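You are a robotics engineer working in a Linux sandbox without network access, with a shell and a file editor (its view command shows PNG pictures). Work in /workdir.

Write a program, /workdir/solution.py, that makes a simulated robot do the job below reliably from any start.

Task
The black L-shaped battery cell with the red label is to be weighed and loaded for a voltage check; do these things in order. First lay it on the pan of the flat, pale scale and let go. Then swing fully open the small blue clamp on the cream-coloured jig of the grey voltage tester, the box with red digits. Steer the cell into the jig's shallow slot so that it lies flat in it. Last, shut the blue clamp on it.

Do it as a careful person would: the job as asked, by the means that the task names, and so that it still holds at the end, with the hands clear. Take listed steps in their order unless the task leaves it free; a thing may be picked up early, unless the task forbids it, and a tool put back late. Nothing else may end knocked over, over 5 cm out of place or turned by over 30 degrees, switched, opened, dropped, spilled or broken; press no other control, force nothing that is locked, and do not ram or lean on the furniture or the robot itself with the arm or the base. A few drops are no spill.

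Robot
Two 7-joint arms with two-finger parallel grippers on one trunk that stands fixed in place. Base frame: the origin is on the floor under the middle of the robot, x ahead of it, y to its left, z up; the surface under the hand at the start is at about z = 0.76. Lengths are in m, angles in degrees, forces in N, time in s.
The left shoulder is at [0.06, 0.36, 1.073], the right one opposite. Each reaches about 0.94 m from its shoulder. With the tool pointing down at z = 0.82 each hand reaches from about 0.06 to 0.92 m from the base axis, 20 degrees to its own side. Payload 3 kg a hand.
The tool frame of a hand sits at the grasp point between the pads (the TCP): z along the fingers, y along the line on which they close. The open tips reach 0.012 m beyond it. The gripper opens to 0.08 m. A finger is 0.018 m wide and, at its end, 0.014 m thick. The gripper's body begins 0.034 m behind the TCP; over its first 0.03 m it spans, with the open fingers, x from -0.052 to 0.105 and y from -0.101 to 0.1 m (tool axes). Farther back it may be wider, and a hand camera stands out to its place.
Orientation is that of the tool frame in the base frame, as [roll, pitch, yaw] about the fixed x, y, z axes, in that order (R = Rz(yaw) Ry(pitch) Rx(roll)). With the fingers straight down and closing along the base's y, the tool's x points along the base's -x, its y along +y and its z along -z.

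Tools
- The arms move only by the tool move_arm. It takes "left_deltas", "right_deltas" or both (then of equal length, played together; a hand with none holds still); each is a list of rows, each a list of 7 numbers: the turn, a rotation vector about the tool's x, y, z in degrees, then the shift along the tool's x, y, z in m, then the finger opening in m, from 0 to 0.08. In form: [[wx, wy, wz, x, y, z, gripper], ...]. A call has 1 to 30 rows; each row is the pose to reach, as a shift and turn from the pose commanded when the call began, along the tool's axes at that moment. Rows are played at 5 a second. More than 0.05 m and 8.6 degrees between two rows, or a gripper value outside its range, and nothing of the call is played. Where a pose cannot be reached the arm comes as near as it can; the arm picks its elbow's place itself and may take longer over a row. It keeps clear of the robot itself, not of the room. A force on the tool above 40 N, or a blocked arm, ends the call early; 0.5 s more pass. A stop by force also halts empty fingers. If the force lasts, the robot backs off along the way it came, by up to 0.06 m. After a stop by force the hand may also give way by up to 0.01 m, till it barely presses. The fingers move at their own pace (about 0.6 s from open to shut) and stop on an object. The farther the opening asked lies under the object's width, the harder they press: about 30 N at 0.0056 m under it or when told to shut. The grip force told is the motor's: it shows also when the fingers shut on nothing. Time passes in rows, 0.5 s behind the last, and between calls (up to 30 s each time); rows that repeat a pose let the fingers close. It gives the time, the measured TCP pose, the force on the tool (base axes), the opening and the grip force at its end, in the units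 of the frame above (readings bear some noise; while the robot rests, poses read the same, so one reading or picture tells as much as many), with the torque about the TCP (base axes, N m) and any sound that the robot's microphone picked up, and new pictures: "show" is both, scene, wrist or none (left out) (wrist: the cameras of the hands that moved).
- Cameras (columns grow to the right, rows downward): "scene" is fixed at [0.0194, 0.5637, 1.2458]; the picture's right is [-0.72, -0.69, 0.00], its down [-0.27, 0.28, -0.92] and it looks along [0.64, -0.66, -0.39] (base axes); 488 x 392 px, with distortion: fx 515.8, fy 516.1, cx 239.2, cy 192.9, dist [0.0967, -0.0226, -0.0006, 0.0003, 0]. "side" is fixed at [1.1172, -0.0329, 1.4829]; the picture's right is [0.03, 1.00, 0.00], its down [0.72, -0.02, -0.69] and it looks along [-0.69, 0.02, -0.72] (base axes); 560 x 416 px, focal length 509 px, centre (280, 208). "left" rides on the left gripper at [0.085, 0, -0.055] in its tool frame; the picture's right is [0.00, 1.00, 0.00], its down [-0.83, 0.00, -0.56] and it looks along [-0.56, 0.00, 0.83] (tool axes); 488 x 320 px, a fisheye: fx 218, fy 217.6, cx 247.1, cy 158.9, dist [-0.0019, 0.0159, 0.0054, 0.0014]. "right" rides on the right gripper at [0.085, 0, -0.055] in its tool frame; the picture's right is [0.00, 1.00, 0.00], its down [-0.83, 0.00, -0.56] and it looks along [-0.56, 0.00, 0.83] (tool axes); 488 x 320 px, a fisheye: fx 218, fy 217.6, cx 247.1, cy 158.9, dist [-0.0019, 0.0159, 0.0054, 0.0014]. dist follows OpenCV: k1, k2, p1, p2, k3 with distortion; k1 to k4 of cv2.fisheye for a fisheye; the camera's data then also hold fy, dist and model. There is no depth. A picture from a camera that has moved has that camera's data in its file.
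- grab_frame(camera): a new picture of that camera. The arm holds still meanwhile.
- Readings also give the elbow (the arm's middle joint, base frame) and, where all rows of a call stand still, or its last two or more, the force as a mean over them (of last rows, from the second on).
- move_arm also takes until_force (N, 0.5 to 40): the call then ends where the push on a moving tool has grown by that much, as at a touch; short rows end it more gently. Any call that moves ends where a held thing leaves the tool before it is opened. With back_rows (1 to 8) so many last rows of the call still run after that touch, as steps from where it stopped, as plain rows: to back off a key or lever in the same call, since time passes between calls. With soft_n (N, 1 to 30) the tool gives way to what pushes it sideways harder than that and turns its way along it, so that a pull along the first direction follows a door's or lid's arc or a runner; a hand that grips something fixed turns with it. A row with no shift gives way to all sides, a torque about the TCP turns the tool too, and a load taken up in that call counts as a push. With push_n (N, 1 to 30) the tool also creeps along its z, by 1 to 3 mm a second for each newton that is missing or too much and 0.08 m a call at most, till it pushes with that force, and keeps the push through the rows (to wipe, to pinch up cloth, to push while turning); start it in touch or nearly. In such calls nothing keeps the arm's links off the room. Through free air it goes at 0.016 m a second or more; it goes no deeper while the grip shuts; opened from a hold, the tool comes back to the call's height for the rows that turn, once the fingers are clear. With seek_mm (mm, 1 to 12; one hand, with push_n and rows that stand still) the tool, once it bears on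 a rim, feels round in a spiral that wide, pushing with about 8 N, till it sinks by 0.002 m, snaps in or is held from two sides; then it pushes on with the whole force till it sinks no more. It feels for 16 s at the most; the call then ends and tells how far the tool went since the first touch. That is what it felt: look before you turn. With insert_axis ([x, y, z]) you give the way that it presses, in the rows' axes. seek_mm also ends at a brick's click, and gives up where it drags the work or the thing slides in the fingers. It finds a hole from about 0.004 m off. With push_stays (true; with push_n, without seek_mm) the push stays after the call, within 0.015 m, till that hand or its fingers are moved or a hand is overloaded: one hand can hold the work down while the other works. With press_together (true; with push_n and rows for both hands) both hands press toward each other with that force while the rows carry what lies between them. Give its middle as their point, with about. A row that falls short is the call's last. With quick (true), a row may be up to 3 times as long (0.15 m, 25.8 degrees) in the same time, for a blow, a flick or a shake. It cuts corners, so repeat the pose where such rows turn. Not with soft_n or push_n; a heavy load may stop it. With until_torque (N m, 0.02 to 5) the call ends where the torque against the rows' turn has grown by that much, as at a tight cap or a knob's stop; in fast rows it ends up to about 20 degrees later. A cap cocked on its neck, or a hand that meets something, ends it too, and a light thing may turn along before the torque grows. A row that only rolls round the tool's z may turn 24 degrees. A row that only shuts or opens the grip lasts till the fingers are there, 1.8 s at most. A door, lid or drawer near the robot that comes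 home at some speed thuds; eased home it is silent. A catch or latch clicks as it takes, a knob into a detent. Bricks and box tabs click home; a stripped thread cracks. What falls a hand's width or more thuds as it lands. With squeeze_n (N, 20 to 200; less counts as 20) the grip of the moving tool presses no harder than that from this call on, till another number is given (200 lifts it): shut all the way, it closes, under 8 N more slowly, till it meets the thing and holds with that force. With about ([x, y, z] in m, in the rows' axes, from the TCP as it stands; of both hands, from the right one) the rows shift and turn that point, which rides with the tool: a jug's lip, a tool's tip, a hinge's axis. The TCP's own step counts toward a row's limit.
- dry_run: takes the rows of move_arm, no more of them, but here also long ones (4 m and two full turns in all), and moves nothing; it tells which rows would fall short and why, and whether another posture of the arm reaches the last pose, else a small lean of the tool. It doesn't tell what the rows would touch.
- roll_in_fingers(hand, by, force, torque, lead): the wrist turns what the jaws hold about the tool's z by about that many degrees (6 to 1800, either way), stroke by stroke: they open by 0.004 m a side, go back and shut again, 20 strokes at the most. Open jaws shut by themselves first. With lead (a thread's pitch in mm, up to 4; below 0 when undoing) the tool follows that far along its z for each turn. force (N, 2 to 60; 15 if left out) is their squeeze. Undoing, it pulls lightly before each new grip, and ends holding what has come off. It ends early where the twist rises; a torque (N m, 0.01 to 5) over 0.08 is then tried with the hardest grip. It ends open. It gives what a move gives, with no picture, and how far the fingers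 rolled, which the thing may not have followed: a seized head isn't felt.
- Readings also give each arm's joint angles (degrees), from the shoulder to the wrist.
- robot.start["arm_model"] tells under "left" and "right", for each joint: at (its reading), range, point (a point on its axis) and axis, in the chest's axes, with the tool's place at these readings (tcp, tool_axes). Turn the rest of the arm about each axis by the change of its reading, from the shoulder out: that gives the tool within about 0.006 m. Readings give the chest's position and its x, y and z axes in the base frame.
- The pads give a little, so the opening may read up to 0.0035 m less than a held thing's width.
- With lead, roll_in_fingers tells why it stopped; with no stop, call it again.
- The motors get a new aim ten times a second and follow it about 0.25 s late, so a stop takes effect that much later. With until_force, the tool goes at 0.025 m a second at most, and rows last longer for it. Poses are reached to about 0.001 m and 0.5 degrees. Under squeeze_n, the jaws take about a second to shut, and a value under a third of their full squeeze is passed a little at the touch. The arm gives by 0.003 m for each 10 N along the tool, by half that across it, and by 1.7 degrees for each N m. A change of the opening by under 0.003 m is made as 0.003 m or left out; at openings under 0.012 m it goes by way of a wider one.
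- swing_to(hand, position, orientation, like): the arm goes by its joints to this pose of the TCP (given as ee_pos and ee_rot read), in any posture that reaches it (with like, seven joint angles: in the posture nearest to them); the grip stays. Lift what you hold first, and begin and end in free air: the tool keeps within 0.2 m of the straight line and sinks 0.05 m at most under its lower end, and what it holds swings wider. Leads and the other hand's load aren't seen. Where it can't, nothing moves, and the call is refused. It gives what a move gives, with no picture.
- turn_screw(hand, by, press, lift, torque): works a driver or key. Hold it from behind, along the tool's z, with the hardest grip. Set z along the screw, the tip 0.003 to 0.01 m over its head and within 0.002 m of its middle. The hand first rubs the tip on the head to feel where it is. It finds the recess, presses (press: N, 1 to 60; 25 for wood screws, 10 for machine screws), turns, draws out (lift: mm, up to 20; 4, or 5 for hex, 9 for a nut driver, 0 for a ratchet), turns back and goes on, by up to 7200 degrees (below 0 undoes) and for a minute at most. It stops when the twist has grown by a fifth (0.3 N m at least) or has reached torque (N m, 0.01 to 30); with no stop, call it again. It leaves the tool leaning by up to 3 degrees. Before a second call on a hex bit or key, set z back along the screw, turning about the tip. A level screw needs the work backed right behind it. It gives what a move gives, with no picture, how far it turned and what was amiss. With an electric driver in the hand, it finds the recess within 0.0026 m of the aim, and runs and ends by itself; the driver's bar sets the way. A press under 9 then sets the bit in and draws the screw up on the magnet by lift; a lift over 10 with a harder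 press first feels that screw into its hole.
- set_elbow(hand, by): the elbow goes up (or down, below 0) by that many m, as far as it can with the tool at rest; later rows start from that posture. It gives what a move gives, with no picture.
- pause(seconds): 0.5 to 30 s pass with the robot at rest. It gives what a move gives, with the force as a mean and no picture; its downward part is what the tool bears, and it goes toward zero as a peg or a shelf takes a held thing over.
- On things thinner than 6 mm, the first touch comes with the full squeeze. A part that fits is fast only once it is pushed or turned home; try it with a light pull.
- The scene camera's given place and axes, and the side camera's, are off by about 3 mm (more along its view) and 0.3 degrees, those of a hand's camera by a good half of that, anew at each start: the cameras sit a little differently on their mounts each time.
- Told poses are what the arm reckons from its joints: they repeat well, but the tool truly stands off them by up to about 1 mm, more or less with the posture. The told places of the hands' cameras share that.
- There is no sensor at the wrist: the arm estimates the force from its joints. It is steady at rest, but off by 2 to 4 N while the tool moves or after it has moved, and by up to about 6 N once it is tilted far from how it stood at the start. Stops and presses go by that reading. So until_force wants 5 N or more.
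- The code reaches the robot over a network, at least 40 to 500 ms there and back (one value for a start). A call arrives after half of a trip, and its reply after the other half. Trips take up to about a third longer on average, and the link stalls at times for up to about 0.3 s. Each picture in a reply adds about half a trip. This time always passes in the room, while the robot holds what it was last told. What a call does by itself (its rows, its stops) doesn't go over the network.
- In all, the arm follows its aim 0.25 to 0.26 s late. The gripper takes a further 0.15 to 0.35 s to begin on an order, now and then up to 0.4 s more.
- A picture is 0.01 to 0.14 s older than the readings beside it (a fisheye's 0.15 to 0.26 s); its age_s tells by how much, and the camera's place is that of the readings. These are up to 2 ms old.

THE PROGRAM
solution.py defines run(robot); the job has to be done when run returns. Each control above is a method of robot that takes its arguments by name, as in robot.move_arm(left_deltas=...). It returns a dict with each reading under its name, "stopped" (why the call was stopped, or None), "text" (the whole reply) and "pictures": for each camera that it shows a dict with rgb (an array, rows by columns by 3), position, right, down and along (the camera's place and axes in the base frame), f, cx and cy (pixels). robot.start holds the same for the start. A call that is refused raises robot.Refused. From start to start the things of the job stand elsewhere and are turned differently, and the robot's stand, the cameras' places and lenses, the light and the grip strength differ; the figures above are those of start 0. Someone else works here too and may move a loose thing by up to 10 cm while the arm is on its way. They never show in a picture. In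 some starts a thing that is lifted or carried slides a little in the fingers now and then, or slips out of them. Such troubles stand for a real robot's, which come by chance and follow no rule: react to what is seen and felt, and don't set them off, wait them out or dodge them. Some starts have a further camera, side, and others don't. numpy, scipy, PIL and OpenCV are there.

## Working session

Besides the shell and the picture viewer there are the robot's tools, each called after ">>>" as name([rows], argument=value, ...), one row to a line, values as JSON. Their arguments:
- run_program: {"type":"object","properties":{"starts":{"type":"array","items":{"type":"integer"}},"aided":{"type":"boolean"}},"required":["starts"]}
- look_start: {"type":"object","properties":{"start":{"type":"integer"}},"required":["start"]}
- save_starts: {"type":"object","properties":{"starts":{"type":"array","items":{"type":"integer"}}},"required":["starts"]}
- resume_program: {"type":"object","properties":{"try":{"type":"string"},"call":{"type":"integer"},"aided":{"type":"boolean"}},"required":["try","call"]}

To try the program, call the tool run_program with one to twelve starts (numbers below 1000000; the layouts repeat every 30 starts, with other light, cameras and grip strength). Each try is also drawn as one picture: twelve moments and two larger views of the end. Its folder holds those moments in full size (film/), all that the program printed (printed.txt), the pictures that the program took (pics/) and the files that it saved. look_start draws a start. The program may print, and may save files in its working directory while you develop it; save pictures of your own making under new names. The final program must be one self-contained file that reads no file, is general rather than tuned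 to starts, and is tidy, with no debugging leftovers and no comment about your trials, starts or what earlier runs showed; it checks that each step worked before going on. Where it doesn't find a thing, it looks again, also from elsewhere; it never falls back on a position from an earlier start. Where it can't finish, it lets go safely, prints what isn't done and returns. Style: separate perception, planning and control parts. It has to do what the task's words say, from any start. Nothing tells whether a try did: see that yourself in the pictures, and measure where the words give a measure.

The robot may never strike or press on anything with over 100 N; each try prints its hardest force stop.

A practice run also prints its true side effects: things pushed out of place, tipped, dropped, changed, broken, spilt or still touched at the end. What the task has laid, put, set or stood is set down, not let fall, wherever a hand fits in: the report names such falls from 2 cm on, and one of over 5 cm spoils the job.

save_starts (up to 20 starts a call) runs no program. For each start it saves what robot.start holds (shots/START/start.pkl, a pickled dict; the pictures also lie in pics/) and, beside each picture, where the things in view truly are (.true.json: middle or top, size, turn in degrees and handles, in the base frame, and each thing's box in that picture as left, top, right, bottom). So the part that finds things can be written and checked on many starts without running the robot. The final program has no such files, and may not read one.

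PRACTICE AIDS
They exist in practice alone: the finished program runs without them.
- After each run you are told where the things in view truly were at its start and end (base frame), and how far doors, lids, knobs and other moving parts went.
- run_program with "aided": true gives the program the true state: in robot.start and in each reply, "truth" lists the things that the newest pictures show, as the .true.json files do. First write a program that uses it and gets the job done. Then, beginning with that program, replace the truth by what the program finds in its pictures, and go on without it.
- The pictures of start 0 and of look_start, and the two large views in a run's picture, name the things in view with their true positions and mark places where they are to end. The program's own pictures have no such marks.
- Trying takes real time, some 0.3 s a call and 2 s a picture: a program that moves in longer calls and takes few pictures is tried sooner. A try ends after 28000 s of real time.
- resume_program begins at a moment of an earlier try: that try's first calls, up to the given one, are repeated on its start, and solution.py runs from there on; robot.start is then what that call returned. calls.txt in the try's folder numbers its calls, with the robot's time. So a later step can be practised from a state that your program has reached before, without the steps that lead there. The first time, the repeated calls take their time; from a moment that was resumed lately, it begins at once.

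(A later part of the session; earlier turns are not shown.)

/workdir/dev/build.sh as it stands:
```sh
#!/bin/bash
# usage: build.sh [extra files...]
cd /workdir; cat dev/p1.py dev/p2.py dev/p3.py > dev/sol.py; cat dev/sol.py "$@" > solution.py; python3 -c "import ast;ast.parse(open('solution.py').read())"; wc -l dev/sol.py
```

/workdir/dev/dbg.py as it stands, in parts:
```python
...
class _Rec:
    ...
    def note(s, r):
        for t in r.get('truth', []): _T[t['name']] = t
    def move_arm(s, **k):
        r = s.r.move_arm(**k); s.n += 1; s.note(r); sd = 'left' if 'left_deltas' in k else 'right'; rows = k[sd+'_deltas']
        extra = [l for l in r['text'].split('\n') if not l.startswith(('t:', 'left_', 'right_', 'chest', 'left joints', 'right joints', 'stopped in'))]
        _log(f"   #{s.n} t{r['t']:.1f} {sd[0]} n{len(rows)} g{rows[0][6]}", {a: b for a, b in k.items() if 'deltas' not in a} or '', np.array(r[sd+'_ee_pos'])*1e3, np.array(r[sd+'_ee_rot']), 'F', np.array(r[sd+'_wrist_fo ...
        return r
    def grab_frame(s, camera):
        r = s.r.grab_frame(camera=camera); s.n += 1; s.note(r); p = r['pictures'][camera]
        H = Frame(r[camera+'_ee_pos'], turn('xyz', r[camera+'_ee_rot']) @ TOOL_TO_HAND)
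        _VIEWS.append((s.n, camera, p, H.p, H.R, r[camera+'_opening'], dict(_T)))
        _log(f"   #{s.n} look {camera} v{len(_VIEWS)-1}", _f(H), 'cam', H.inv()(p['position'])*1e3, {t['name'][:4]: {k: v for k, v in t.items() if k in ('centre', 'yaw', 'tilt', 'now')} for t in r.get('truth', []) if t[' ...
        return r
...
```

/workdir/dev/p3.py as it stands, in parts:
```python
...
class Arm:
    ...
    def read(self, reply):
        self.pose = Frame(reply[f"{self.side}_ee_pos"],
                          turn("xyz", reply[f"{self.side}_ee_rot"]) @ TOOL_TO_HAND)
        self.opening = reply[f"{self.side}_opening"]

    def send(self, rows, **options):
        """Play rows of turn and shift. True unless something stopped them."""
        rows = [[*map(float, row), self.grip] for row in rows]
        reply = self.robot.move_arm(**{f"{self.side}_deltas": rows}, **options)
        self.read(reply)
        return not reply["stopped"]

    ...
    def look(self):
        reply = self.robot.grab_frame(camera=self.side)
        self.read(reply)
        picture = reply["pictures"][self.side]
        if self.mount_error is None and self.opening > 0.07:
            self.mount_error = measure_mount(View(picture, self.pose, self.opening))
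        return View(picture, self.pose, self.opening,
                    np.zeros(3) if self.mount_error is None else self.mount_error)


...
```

```bash
cd /workdir; python3 - <<'E'
s=open('dev/p3.py').read()
s=s.replace('''        reply = self.robot.grab_frame(camera=self.side)
        self.read(reply)
        picture = reply["pictures"][self.side]
''','''        self.send([np.zeros(6)], show="wrist")
        picture = self.pictures[self.side]
''').replace('''        self.opening = reply[f"{self.side}_opening"]
''','''        self.opening = reply[f"{self.side}_opening"]
        self.pictures = reply.get("pictures")
''')
open('dev/p3.py','w').write(s)
s=open('dev/dbg.py').read()
s=s.replace("rows = k[sd+'_deltas']\n","rows = k[sd+'_deltas']\n        if k.get('show'): return s.seen(r, sd)\n")
s=s.replace("""    def grab_frame(s, camera):
        r = s.r.grab_frame(camera=camera); s.n += 1; s.note(r); p =""","""    def seen(s, r, camera):
        p =""")
open('dev/dbg.py','w').write(s)
E
dev/build.sh dev/dbg.py
```

```text
974 dev/sol.py
```

>>> run_program(starts=[3], aided=true)

```text
start 3: the program ran to its end; ended at 362 s after 177 calls; force stops 2, the hardest at 40 N; side effects: none; picture: runs/008_start3/film.png
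truly, at the start (base frame, m): red-flagged battery cell middle [0.533, 0.166, 0.762], turned 102.0 degrees; small steel-top scale pan top [0.718, 0.225, 0.778], turned -90.0 degrees; blue tester clamp middle [0.698, -0.161, 0.796], turned to -0.0 degrees (shut 0.0, open 62.0); tester jig top [0.65, -0.13, 0.778], turned -90.0 degrees; gauge zero key middle [0.62, 0.05, 0.921], slid to -0.0 (shut 0.0, open 0.002); orange gauge lifter middle [0.638, 0.075, 0.828], slid to -0.0 (shut 0.0, open 0.02); small steel-top scale tare button middle [0.614, 0.17, 0.779], slid to -0.0 (shut 0.0, open 0.002); cell tabs middle [0.49, 0.188, 0.762], turned to -0.0 degrees (shut 0.0, open 20.0); small steel-top scale middle [0.7, 0.225, 0.769], turned -90.0 degrees; thickness gauge middle [0.675, 0.05, 0.855], turned -90.0 degrees; tester power switch middle [0.737, -0.078, 0.801], turned to 22.0 degrees (shut -22.0, open 22.0); battery cell middle [0.524, -0.523, 0.862], turned -89.0 degrees; battery cell middle [0.425, -0.525, 0.862], turned -88.0 degrees; cell tabs middle [0.562, -0.553, 0.863], turned to 17.4 degrees (shut 0.0, open 20.0); cell tabs middle [0.463, -0.555, 0.863], turned to 17.4 degrees (shut 0.0, open 20.0); battery cell middle [0.326, -0.528, 0.862], turned -89.0 degrees
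truly, at the end (base frame, m): red-flagged battery cell middle [0.651, -0.13, 0.78], turned -90.0 degrees; small steel-top scale pan top [0.718, 0.225, 0.778], turned -90.0 degrees; blue tester clamp middle [0.698, -0.161, 0.796], turned to 0.8 degrees (shut 0.0, open 62.0); tester jig top [0.65, -0.13, 0.778], turned -90.0 degrees; battery cell middle [0.425, -0.525, 0.862], turned -88.0 degrees; battery cell middle [0.326, -0.528, 0.862], turned -89.0 degrees; cell tabs middle [0.364, -0.557, 0.863], turned to 17.4 degrees (shut 0.0, open 20.0); cell tabs middle [0.463, -0.555, 0.863], turned to 17.4 degrees (shut 0.0, open 20.0); cell tray middle [0.426, -0.587, 0.861], turned -89.0 degrees; cell tray middle [0.426, -0.587, 0.852], turned -89.0 degrees; battery cell middle [0.524, -0.523, 0.862], turned -89.0 degrees; cell tray middle [0.426, -0.587, 0.842], turned -89.0 degrees; cell tray middle [0.426, -0.587, 0.833], turned -89.0 degrees; cell tray middle [0.426, -0.587, 0.823], turned -89.0 degrees; cell tabs middle [0.562, -0.553, 0.863], turned to 17.4 degrees (shut 0.0, open 20.0); cell tray middle [0.426, -0.587, 0.814], turned -89.0 degrees
truly, parts that move: blue tester clamp turns from 0 (shut) to 62 (open) degrees: -0 at the start, -0 to 62 on the way, 0.8 at the end; gauge zero key slides from 0 (shut) to 2 (open) mm: -0 at the start, -0 to -0 on the way, -0 at the end; orange gauge lifter slides from 0 (shut) to 20 (open) mm: -0 at the start, -0 to -0 on the way, -0 at the end; small steel-top scale tare button slides from 0 (shut) to 2 (open) mm: -0 at the start, -0 to -0 on the way, -0 at the end; cell tabs turns from 0 (shut) to 20 (open) degrees: -0 at the start, -0 to -0 on the way, -0 at the end; tester power switch turns from -22 (shut) to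 22 (open) degrees: 22 at the start, 22 to 22 on the way, 22 at the end; cell tabs turns from 0 (shut) to 20 (open) degrees: 17.4 at the start, 17.4 to 17.4 on the way, 17.4 at the end; cell tabs turns from 0 (shut) to 20 (open) degrees: 17.4 at the start, 17.4 to 17.4 on the way, 17.4 at the end
Done: find the cell, the scale and the jig
Done: lay the cell on the scale
Done: open the clamp
Done: lay the cell in the slot
Done: shut the clamp on the cell
```

```bash
cd /workdir; cut -c1-230 runs/008_start3/log.txt | sed 's/the force on the tool changed by as much as was asked.*/TOUCH/; s/blue.*//' | head -130
```

```text
> survey
   #1 t1.5 r n4 g0.08  [ 449.6 -199.8 1080. ] [-179.8  -19.9  179.8] F [ 0.2 -0.3  0.5] op 0.0799 0.0 q [ 12 -11   7 127   7  83  17]  
   #2 look right v0 [449.7 -199.8 1079.8 y-0.2 t20.0] cam [-84.4   0.5  54.7] {'red-': {'centre': [0.533, 0.166, 0.762], 'yaw': 102.0, 'tilt': 0}, '
< measure_mount -> [-1.1 -0.8  0.6] (0.0s)
   #3 t4.8 r n5 g0.08  [ 480.6 -199.6 1080.1] [-179.9    2.9 -179.8] F [ 0.1 -1.1  0.8] op 0.0799 0.0 q [ 12 -19   9 138   2  58  19]  
   #4 look right v1 [480.5 -199.5 1080.1 y0.2 t2.9] cam [-84.6   0.2  54.6] {'red-': {'centre': [0.533, 0.166, 0.762], 'yaw': 102.0, 'tilt': 0}, '
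   #5 t8.7 r n8 g0.08  [ 379.9 -450.7 1079. ] [179.6   0.2 179.9] F [-0.1  0.2  0.1] op 0.0799 0.0 q [ -2 -41 -12 154  -8  66  -8]  
   #6 t10.0 r n2 g0.08  [ 380.3 -449.8 1079.9] [-179.9   -0.2  180. ] F [ 0.5 -0.4  0.1] op 0.0799 0.0 q [ -2 -41 -12 154  -9  67  -8]  
   #7 t11.9 l n5 g0.08  [ 449.5  200.  1080.3] [-179.8  -19.9  179.9] F [1.3 0.4 0.7] op 0.0799 0.1 q [ 12 -11   7 127   8  83  16]  
   #8 look left v2 [449.8 200.1 1080.2 y-0.1 t20.0] cam [-85.2   0.5  54.2] {'red-': {'centre': [0.533, 0.166, 0.762], 'yaw': 102.0, 'tilt': 0}, '
< measure_mount -> [-0.3  0.3  4.4] (0.0s)
   #9 t15.2 l n5 g0.08  [ 479.6  200.2 1079.9] [-180.     3.1 -179.9] F [-0.1  0.8  0.5] op 0.0799 0.1 q [ 12 -19   9 138   2  58  19]  
   #10 look left v3 [479.7 200.2 1079.8 y0.1 t3.0] cam [-85.6   0.7  54.3] {'red-': {'centre': [0.533, 0.166, 0.762], 'yaw': 102.0, 'tilt': 0}, '
< find cell 0.76 -> [529.2 165.4 759.6 y101.8 t2.5] (9.4s)
< find scale 0.76 -> [696.2 223.2 777.1 y-0.0 t0.1] (1.8s)
< find jig 0.76 -> [648.9 -132.1 779.5 y0.3 t0.6] (2.6s)
< survey -> None (14.2s)
> try_weighing
> pick
< choose_grip [529.2 165.4 759.6 y101.8 t0.0] [696.2 223.2 777.1 y-0.0 t0.0] [648.9 -132.1 779.5 y0.3 t0.0] -> 3 (0.0s)
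   #11 t32.4 l n4 g0.046  [ 506.   190.4 1000. ] [ 179.8   -0.2 -168.4] F [-0.2 -0.8  0.5] op 0.0459 0.1 q [ 10  -7  11 138   2  49  31]  
   #12 t34.3 l n5 g0.046  [505.9 191.2 851.5] [-179.9    0.2 -168. ] F [0.  0.8 0.7] op 0.0459 0.0 q [ 10  12  10 142  -5  26  36]  
   #13 look left v4 [505.9 191.3 851.6 y12.0 t0.2] cam [-85.4   0.4  54.4] {'red-': {'centre': [0.533, 0.166, 0.762], 'yaw': 102.0, 'tilt': 0}, '
< track cell [529.2 165.4 759.6 y101.8 t0.0] -> [525.7 165.2 768.1 y103.9 t5.4] (0.6s)
   #14 t37.9 l n3 g0.046  [504.7 189.9 808.2] [ 178.8   -5.1 -166.1] F [ 0.5  0.2 -0.1] op 0.0459 0.1 q [ 10  20  10 138  -4  28  36]  
   #15 look left v5 [504.7 189.9 808.4 y13.8 t5.2] cam [-85.4   0.5  54.2] {'red-': {'centre': [0.533, 0.166, 0.762], 'yaw': 102.0, 'tilt': 0}, '
< track cell [525.7 165.2 768.1 y103.9 t5.4] -> [530.9 167.2 760.7 y102.2 t1.7] (0.6s)
   #16 t41.1 l n2 g0.046  [507.4 192.3 797. ] [ 179.9   -0.2 -167.9] F [0.  0.5 0.4] op 0.0459 0.0 q [ 12  21   8 140  -8  20  38]  
   #17 t44.4 l n12 g0.046 {'until_force': 6} [507.7 192.4 772.3] [ 179.9   -0.2 -167.9] F [-0.5  1.1 -0.1] op 0.0459 0.1 q [ 13  25   6 139  -9  16  39] stopped in row 12 (left hand): the force on the tool passed  ['stops so far: 
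   #18 t45.7 l n2 g0.046  [507.7 192.5 772.3] [ 179.9   -0.2 -167.9] F [-0.6  1.   0.1] op 0.0459 0.0 q [ 13  25   6 139  -9  16  39]  ['stops so far: 1, the hardest at 40 N']
   #19 t48.3 l n5 g0.0 {'squeeze_n': 25} [507.8 192.3 772.4] [ 179.9   -0.2 -167.9] F [-0.7  1.1 -0.2] op 0.0374 23.9 q [ 13  25   6 139  -9  16  39]  ['stops so far: 1, the hardest at 40 N']
   #20 t49.9 l n4 g0.0  [507.2 192.3 805.4] [-180.    -0.1 -167.9] F [ 0.1 -0.2  0.2] op 0.02 0.1 q [ 12  19   8 141  -7  20  38] stopped in row 4 (left hand): the held thing left the tool;  ['stops so far: 1, the hardest at 40 N'
> give_back
   #21 t52.0 l n5 g0.0  [507.3 192.3 805.4] [-180.    -0.1 -167.9] F [ 0.2 -0.2  0.3] op 0.0 15.5 q [ 12  19   8 141  -7  20  38]  ['stops so far: 1, the hardest at 40 N']
   #22 t54.6 l n5 g0.046  [507.3 192.3 805.4] [-180.    -0.1 -167.9] F [ 0.2 -0.2  0.4] op 0.0455 0.0 q [ 12  19   8 141  -7  20  38]  ['stops so far: 1, the hardest at 40 N']
   #23 t56.4 l n4 g0.046  [506.8 192.2 875.9] [-180.    -0.1 -167.9] F [-0.4  0.5 -0.4] op 0.0455 0.0 q [ 10   8  10 142  -3  30  35]  ['stops so far: 1, the hardest at 40 N']
< give_back -> False (0.0s)
< pick -> False (1.2s)
> pick
> find_cell_again
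   #24 t58.4 l n5 g0.08  [507.4 191.9 999.8] [-180.    -0.1 -167.9] F [-0.3 -0.5  0.7] op 0.0795 0.0 q [ 10  -7  11 138   2  49  32]  ['stops so far: 1, the hardest at 40 N']
   #25 look left v6 [507.5 191.9 999.5 y12.1 t0.1] cam [-85.8   0.7  54.3] {'red-': {'centre': [0.528, 0.166, 0.762], 'yaw': 102.0, 'tilt': 0}, '
< find cell 0.761899165038173 0.25 -> [522.6 164.0 768.1 y108.4 t5.6] (0.7s)
< find_cell_again -> None (0.7s)
< choose_grip [522.6 164.0 768.1 y108.4 t0.0] [696.2 223.2 777.1 y-0.0 t0.0] [648.9 -132.1 779.5 y0.3 t0.0] -> 1 (0.0s)
   #26 t64.1 l n13 g0.046  [ 536.5  160.8 1000. ] [179.8   0.  108.5] F [-1.2 -0.7 -0.2] op 0.0459 0.0 q [ 13   0  10 130   0  50 -49]  ['stops so far: 1, the hardest at 40 N']
   #27 t66.0 l n5 g0.046  [536.8 160.6 860.2] [179.8   0.  108.6] F [1.  1.1 1.4] op 0.0459 0.1 q [ 14  15   9 134  -5  30 -45]  ['stops so far: 1, the hardest at 40 N']
   #28 look left v7 [536.8 160.7 860.4 y-71.4 t0.2] cam [-85.6  -0.3  54.4] {'red-': {'centre': [0.528, 0.166, 0.762], 'yaw': 102.0, 'tilt': 0}, '
< track cell [522.6 164.0 768.1 y108.4 t0.0] -> [524.7 169.8 768.4 y101.4 t7.8] (0.6s)
< pick -> False (1.3s)
> pick
< choose_grip [524.7 169.8 768.4 y101.4 t7.8] [696.2 223.2 777.1 y-0.0 t0.0] [648.9 -132.1 779.5 y0.3 t0.0] -> 1 (0.0s)
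   #29 t69.8 l n4 g0.046  [547.9 157.3 857.5] [-174.8   -5.8  101. ] F [-0.2  0.4  0.7] op 0.0459 0.0 q [ 14  20   9 126  -7  42 -50]  ['stops so far: 1, the hardest at 40 N']
   #30 look left v8 [547.8 157.3 857.7 y-78.6 t7.8] cam [-85.5  -0.4  54.3] {'red-': {'centre': [0.528, 0.166, 0.762], 'yaw': 102.0, 'tilt': 0}, '
< track cell [524.7 169.8 768.4 y101.4 t7.8] -> [526.9 165.2 755.3 y101.0 t5.8] (0.6s)
< pick -> False (0.6s)
> pick
< choose_grip [526.9 165.2 755.3 y101.0 t5.8] [696.2 223.2 777.1 y-0.0 t0.0] [648.9 -132.1 779.5 y0.3 t0.0] -> 3 (0.0s)
   #31 t73.7 l n5 g0.046  [548.3 157.  999.5] [-174.8   -5.8  101.1] F [-0.3  0.4 -0.1] op 0.0459 0.1 q [ 13   6  11 121  -3  61 -54]  ['stops so far: 1, the hardest at 40 N']
   #32 t77.8 l n16 g0.046  [ 495.   187.6 1000.4] [ 178.8    5.4 -169. ] F [0.7 0.  0.5] op 0.0459 0.1 q [  9 -10  14 142  -2  44  35]  ['stops so far: 1, the hardest at 40 N']
   #33 t79.8 l n5 g0.046  [496.  187.7 845.7] [ 179.3    6.1 -169.5] F [-0.5  1.1 -0.2] op 0.0459 0.1 q [  9  11  11 146 -18  19  48]  ['stops so far: 1, the hardest at 40 N']
   #34 look left v9 [495.9 187.7 845.7 y10.6 t6.1] cam [-85.8   0.7  54.5] {'red-': {'centre': [0.528, 0.166, 0.762], 'yaw': 102.0, 'tilt': 0}, '
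< track cell [526.9 165.2 755.3 y101.0 t5.8] -> [521.9 165.3 765.7 y104.9 t4.7] (0.6s)
   #35 t83.4 l n3 g0.046  [497.  189.4 803.4] [-179.9   -0.1 -165. ] F [-0.3  0.2  1. ] op 0.0459 0.0 q [  6  19  13 142 -12  20  45]  ['stops so far: 1, the hardest at 40 N']
   #36 look left v10 [496.9 189.3 803.5 y15.0 t0.1] cam [-85.5   0.5  54.4] {'red-': {'centre': [0.528, 0.166, 0.762], 'yaw': 102.0, 'tilt': 0}, '
< track cell [521.9 165.3 765.7 y104.9 t0.0] -> [529.6 165.4 758.1 y102.7 t3.3] (0.0s)
   #37 t86.1 l n2 g0.046  [505.2 191.3 794.4] [-179.9   -0.1 -167.3] F [-0.7 -0.3  1.3] op 0.0459 0.1 q [  6  21  12 141 -13  19  43]  ['stops so far: 1, the hardest at 40 N']
   #38 t89.2 l n12 g0.046 {'until_force': 6} [505.5 190.5 772.3] [ 179.9    0.3 -167.3] F [0.3 0.9 0.9] op 0.0459 0.1 q [  8  25  10 140 -16  16  45] stopped in row 11 (left hand): the force on the tool changed ['stops so far: 1, 
   #39 t90.6 l n2 g0.046  [505.5 190.4 772.4] [ 179.8    0.3 -167.3] F [0.2 1.  0.9] op 0.0459 0.0 q [  8  25  10 140 -16  16  45]  ['stops so far: 1, the hardest at 40 N']
   #40 t93.0 l n5 g0.0 {'squeeze_n': 25} [505.5 190.4 772.4] [ 179.9    0.3 -167.3] F [0.2 0.8 0.6] op 0.037 24.4 q [  8  25  10 140 -16  16  45]  ['stops so far: 1, the hardest at 40 N']
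   #41 t94.8 l n4 g0.0  [505.8 190.8 805.1] [-179.9   -0.2 -167.3] F [-0.5  0.6 -1.1] op 0.037 24.1 q [  6  20  13 141 -12  20  42]  ['stops so far: 1, the hardest at 40 N']
   #42 look left v11 [505.7 190.8 805.0 y12.7 t0.1] cam [-85.6   0.2  54.6] {'red-': {'centre': [0.528, 0.165, 0.795], 'yaw': 103.0, 'tilt': 1}, '
< track cell [529.8 165.7 793.0 y102.7 t0.1] -> [533.9 165.7 790.1 y100.8 t1.8] (0.6s)
< pick -> True (1.2s)
< grip_suits_slot [22.0 -30.6 -14.9 y88.1 t1.8] -> False (0.0s)
> put_aside
   #43 t98.2 l n3 g0.0  [429.  179.1 808. ] [-178.9    0.8 -167.2] F [0.6 0.5 0.1] op 0.037 24.5 q [  9  12  14 154 -12  13  47]  ['stops so far: 1, the hardest at 40 N']
   #44 t103.1 l n19 g0.0  [495.5 219.9 807.2] [-178.9    1.1   70.3] F [-0.4 -1.4 -0.4] op 0.037 24.2 q [-25  22  38 142 -32  24 -70]  ['stops so far: 1, the hardest at 40 N']
   #45 look left v12 [495.5 219.8 807.2 y-109.7 t1.6] cam [-85.5  -0.6  54.4] {'red-': {'centre': [0.462, 0.214, 0.798], 'yaw': -19.0, 'tilt': 1}, '
< track cell [458.9 209.2 793.3 y-21.6 t0.4] -> [459.1 212.8 794.3 y-19.7 t3.3] (0.0s)
   #46 t108.7 l n15 g0.0 {'until_force': 6} [494.3 216.2 772.5] [179.6  -1.5  68.5] F [-0.9  0.   2.1] op 0.037 25.1 q [-16  27  28 141 -44  20 -60] stopped in row 15 (left hand): the force on the tool changed ['stops so far: 1, t
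< lower [458.0 210.0 761.9 y-21.6 t0.0] -> -3.9356845064687507 (0.0s)
   #47 t111.1 l n5 g0.046  [494.4 216.2 772.5] [179.6  -1.5  68.5] F [-0.5  0.   1.5] op 0.0459 0.0 q [-16  27  28 141 -44  20 -60]  ['stops so far: 1, the hardest at 40 N']
   #48 t112.9 l n4 g0.046  [493.9 216.4 842.3] [179.6  -1.5  68.5] F [ 0.3 -0.6  0.2] op 0.0459 0.2 q [-27  15  42 145 -27  26 -73]  ['stops so far: 1, the hardest at 40 N']
< put_aside -> None (0.0s)
> pick
< choose_grip [458.0 210.0 761.9 y-21.6 t0.0] [696.2 223.2 777.1 y-0.0 t0.0] [648.9 -132.1 779.5 y0.3 t0.0] -> 0 (0.0s)
   #49 t114.8 l n5 g0.046  [ 493.   216.3 1000.4] [179.6  -1.5  68.5] F [-0.4 -0.3  0.6] op 0.0459 0.1 q [ -30  -16   48  142   13   49 -103]  ['stops so far: 1, the hardest at 40 N']
   #50 t118.8 l n15 g0.046  [447.1 201.6 999.5] [179.9   0.1 158.2] F [ 0.1 -0.1 -0.1] op 0.0459 0.1 q [-38 -32  60 146  33  56 -25]  ['stops so far: 1, the hardest at 40 N']
   #51 t120.8 l n5 g0.046  [445.7 201.  854.4] [-179.9    0.   158.6] F [ 0.  -0.1  1. ] op 0.0459 0.0 q [-80 -16 109 152  34  27 -23]  ['stops so far: 1, the hardest at 40 N']
   #52 look left v13 [445.8 200.8 854.4 y-21.4 t0.1] cam [-85.7   0.   54.2] {'red-': {'centre': [0.461, 0.212, 0.762], 'yaw': -21.0, 'tilt': 0}, '
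< track cell [458.0 210.0 761.9 y-21.6 t0.0] -> [459.4 212.5 759.2 y-20.6 t2.2] (0.6s)
   #53 t124.5 l n3 g0.046  [448.3 202.7 797. ] [-179.9   -0.1  159.3] F [-0.9 -0.2  1.4] op 0.0459 0.0 q [-100  -25  132  148   52   24  -36]  ['stops so far: 1, the hardest at 40 N']
   #54 look left v14 [448.3 202.9 796.8 y-20.7 t0.1] cam [-85.9  -0.   54.6] {'red-': {'centre': [0.417, 0.167, 0.762], 'yaw': -26.0, 'tilt': 0}, '
< track cell [459.4 212.5 759.2 y-20.6 t0.0] -> [415.9 167.5 760.6 y-26.9 t1.0] (0.6s)
< pick -> False (1.2s)
> pick
< choose_grip [415.9 167.5 760.6 y-26.9 t0.0] [696.2 223.2 777.1 y-0.0 t0.0] [648.9 -132.1 779.5 y0.3 t0.0] -> 0 (0.0s)
   #55 t129.0 l n7 g0.046  [ 447.9  203.1 1000.4] [180.   -0.1 159.3] F [ 1.1 -0.3 -0.8] op 0.0459 0.0 q [-36 -30  58 146  31  56 -23]  ['stops so far: 1, the hardest at 40 N']
   #56 t130.5 l n3 g0.046  [ 403.4  159.7 1000. ] [-180.     0.   153.2] F [ 0.3 -0.2  0. ] op 0.0459 0.1 q [-27 -36  56 150  35  58 -24]  ['stops so far: 1, the hardest at 40 N']
   #57 t132.6 l n5 g0.046  [403.9 159.2 852.9] [180.   -0.1 153.3] F [-0.4  0.5  0.5] op 0.0459 0.1 q [-66 -14 102 155  32  26 -20]  ['stops so far: 1, the hardest at 40 N']
   #58 look left v15 [403.9 159.4 852.8 y-26.7 t0.1] cam [-85.9   0.2  54.1] {'red-': {'centre': [0.417, 0.167, 0.762], 'yaw': -26.0, 'tilt': 0}, '
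< track cell [415.9 167.5 760.6 y-26.9 t0.0] -> [416.5 166.4 756.6 y-26.1 t1.9] (0.0s)
   #59 t135.4 l n3 g0.046  [404.4 158.2 794.2] [-179.9    0.2  153.7] F [-0.5 -0.4  2.2] op 0.0459 0.1 q [-90 -24 131 151  56  22 -36]  ['stops so far: 1, the hardest at 40 N']
   #60 look left v16 [404.4 158.1 794.3 y-26.3 t0.2] cam [-85.7   0.3  54.3] {'red-': {'centre': [0.417, 0.167, 0.762], 'yaw': -26.0, 'tilt': 0}, '
< track cell [416.5 166.4 756.6 y-26.1 t0.0] -> [417.2 166.2 758.0 y-26.3 t1.0] (0.0s)
   #61 t138.3 l n2 g0.046  [404.4 158.1 794.3] [-179.9    0.2  153.7] F [-0.5 -0.6  2.3] op 0.0459 0.0 q [-90 -24 131 151  56  22 -36]  ['stops so far: 1, the hardest at 40 N']
   #62 t141.6 l n12 g0.046 {'until_force': 6} [405.3 158.4 772.5] [179.9  -0.3 153.7] F [0.8 0.1 1.3] op 0.0459 0.1 q [-94 -28 137 148  62  22 -40] stopped in row 11 (left hand): the force on the tool changed ['stops so far: 1, th
   #63 t142.9 l n2 g0.046  [405.3 158.4 772.4] [179.9  -0.3 153.7] F [0.8 0.  1.5] op 0.0459 0.1 q [-94 -28 137 148  62  22 -40]  ['stops so far: 1, the hardest at 40 N']
   #64 t145.4 l n5 g0.0 {'squeeze_n': 25} [405.3 158.4 772.4] [-180.    -0.2  153.7] F [ 0.7 -0.1  1.1] op 0.0352 24.9 q [-94 -28 137 148  62  22 -40]  ['stops so far: 1, the hardest at 40 N']
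   #65 t147.1 l n4 g0.0  [405.3 158.9 805.8] [-180.    -0.2  153.7] F [-0.1  0.2 -1.2] op 0.0263 0.0 q [-86 -23 126 151  52  23 -33] stopped in row 4 (left hand): the held thing left the tool;  ['stops so far: 1, the hardest at 40
> give_back
   #66 t149.1 l n5 g0.0  [405.4 159.  805.7] [-180.    -0.2  153.7] F [-0.2  0.  -1.1] op 0.0004 0.1 q [-86 -23 126 151  52  23 -33]  ['stops so far: 1, the hardest at 40 N']
   #67 t151.4 l n5 g0.046  [405.4 159.  805.7] [-180.    -0.2  153.7] F [-0.2  0.  -1.2] op 0.0459 0.1 q [-86 -23 126 151  52  23 -33]  ['stops so far: 1, the hardest at 40 N']
   #68 t153.2 l n4 g0.046  [405.  158.7 875.3] [-180.    -0.2  153.7] F [ 0.6 -0.7  0.4] op 0.0459 0.2 q [-50 -16  86 155  32  30 -19]  ['stops so far: 1, the hardest at 40 N']
< give_back -> False (0.0s)
< pick -> False (0.1s)
> pick
> find_cell_again
   #69 t155.0 l n5 g0.08  [ 405.   159.2 1000.3] [180.    0.  153.7] F [-0.5 -0.2  0.4] op 0.0795 0.1 q [-27 -35  56 149  35  57 -23]  ['stops so far: 1, the hardest at 40 N']
   #70 look left v17 [405.0 159.1 1000.3 y-26.3 t0.0] cam [-85.8   0.2  54.4] {'red-': {'centre': [0.413, 0.169, 0.762], 'yaw': -26.0, 'tilt': 0}, '
< find cell 0.761899165038173 0.25 -> [414.7 165.5 742.5 y-25.7 t3.9] (0.7s)
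< find_cell_again -> None (0.7s)
< choose_grip [414.7 165.5 742.5 y-25.7 t0.0] [696.2 223.2 777.1 y-0.0 t0.0] [648.9 -132.1 779.5 y0.3 t0.0] -> 0 (0.0s)
   #71 t159.3 l n6 g0.046  [403.3 158.2 834.4] [179.9   0.2 154.3] F [-0.3  0.2  0.9] op 0.0459 0.1 q [-76 -16 114 154  39  24 -23]  ['stops so far: 1, the hardest at 40 N']
   #72 look left v18 [402.2 157.6 834.4 y-25.7 t0.2] cam [-85.6   0.   54.3] {'red-': {'centre': [0.413, 0.169, 0.762], 'yaw': -26.0, 'tilt': 0}, '
< track cell [414.7 165.5 742.5 y-25.7 t0.0] -> [410.5 169.2 761.4 y-26.2 t1.7] (0.6s)
< pick -> False (1.4s)
> pick
< choose_grip [410.5 169.2 761.4 y-26.2 t0.0] [696.2 223.2 777.1 y-0.0 t0.0] [648.9 -132.1 779.5 y0.3 t0.0] -> 0 (0.0s)
```

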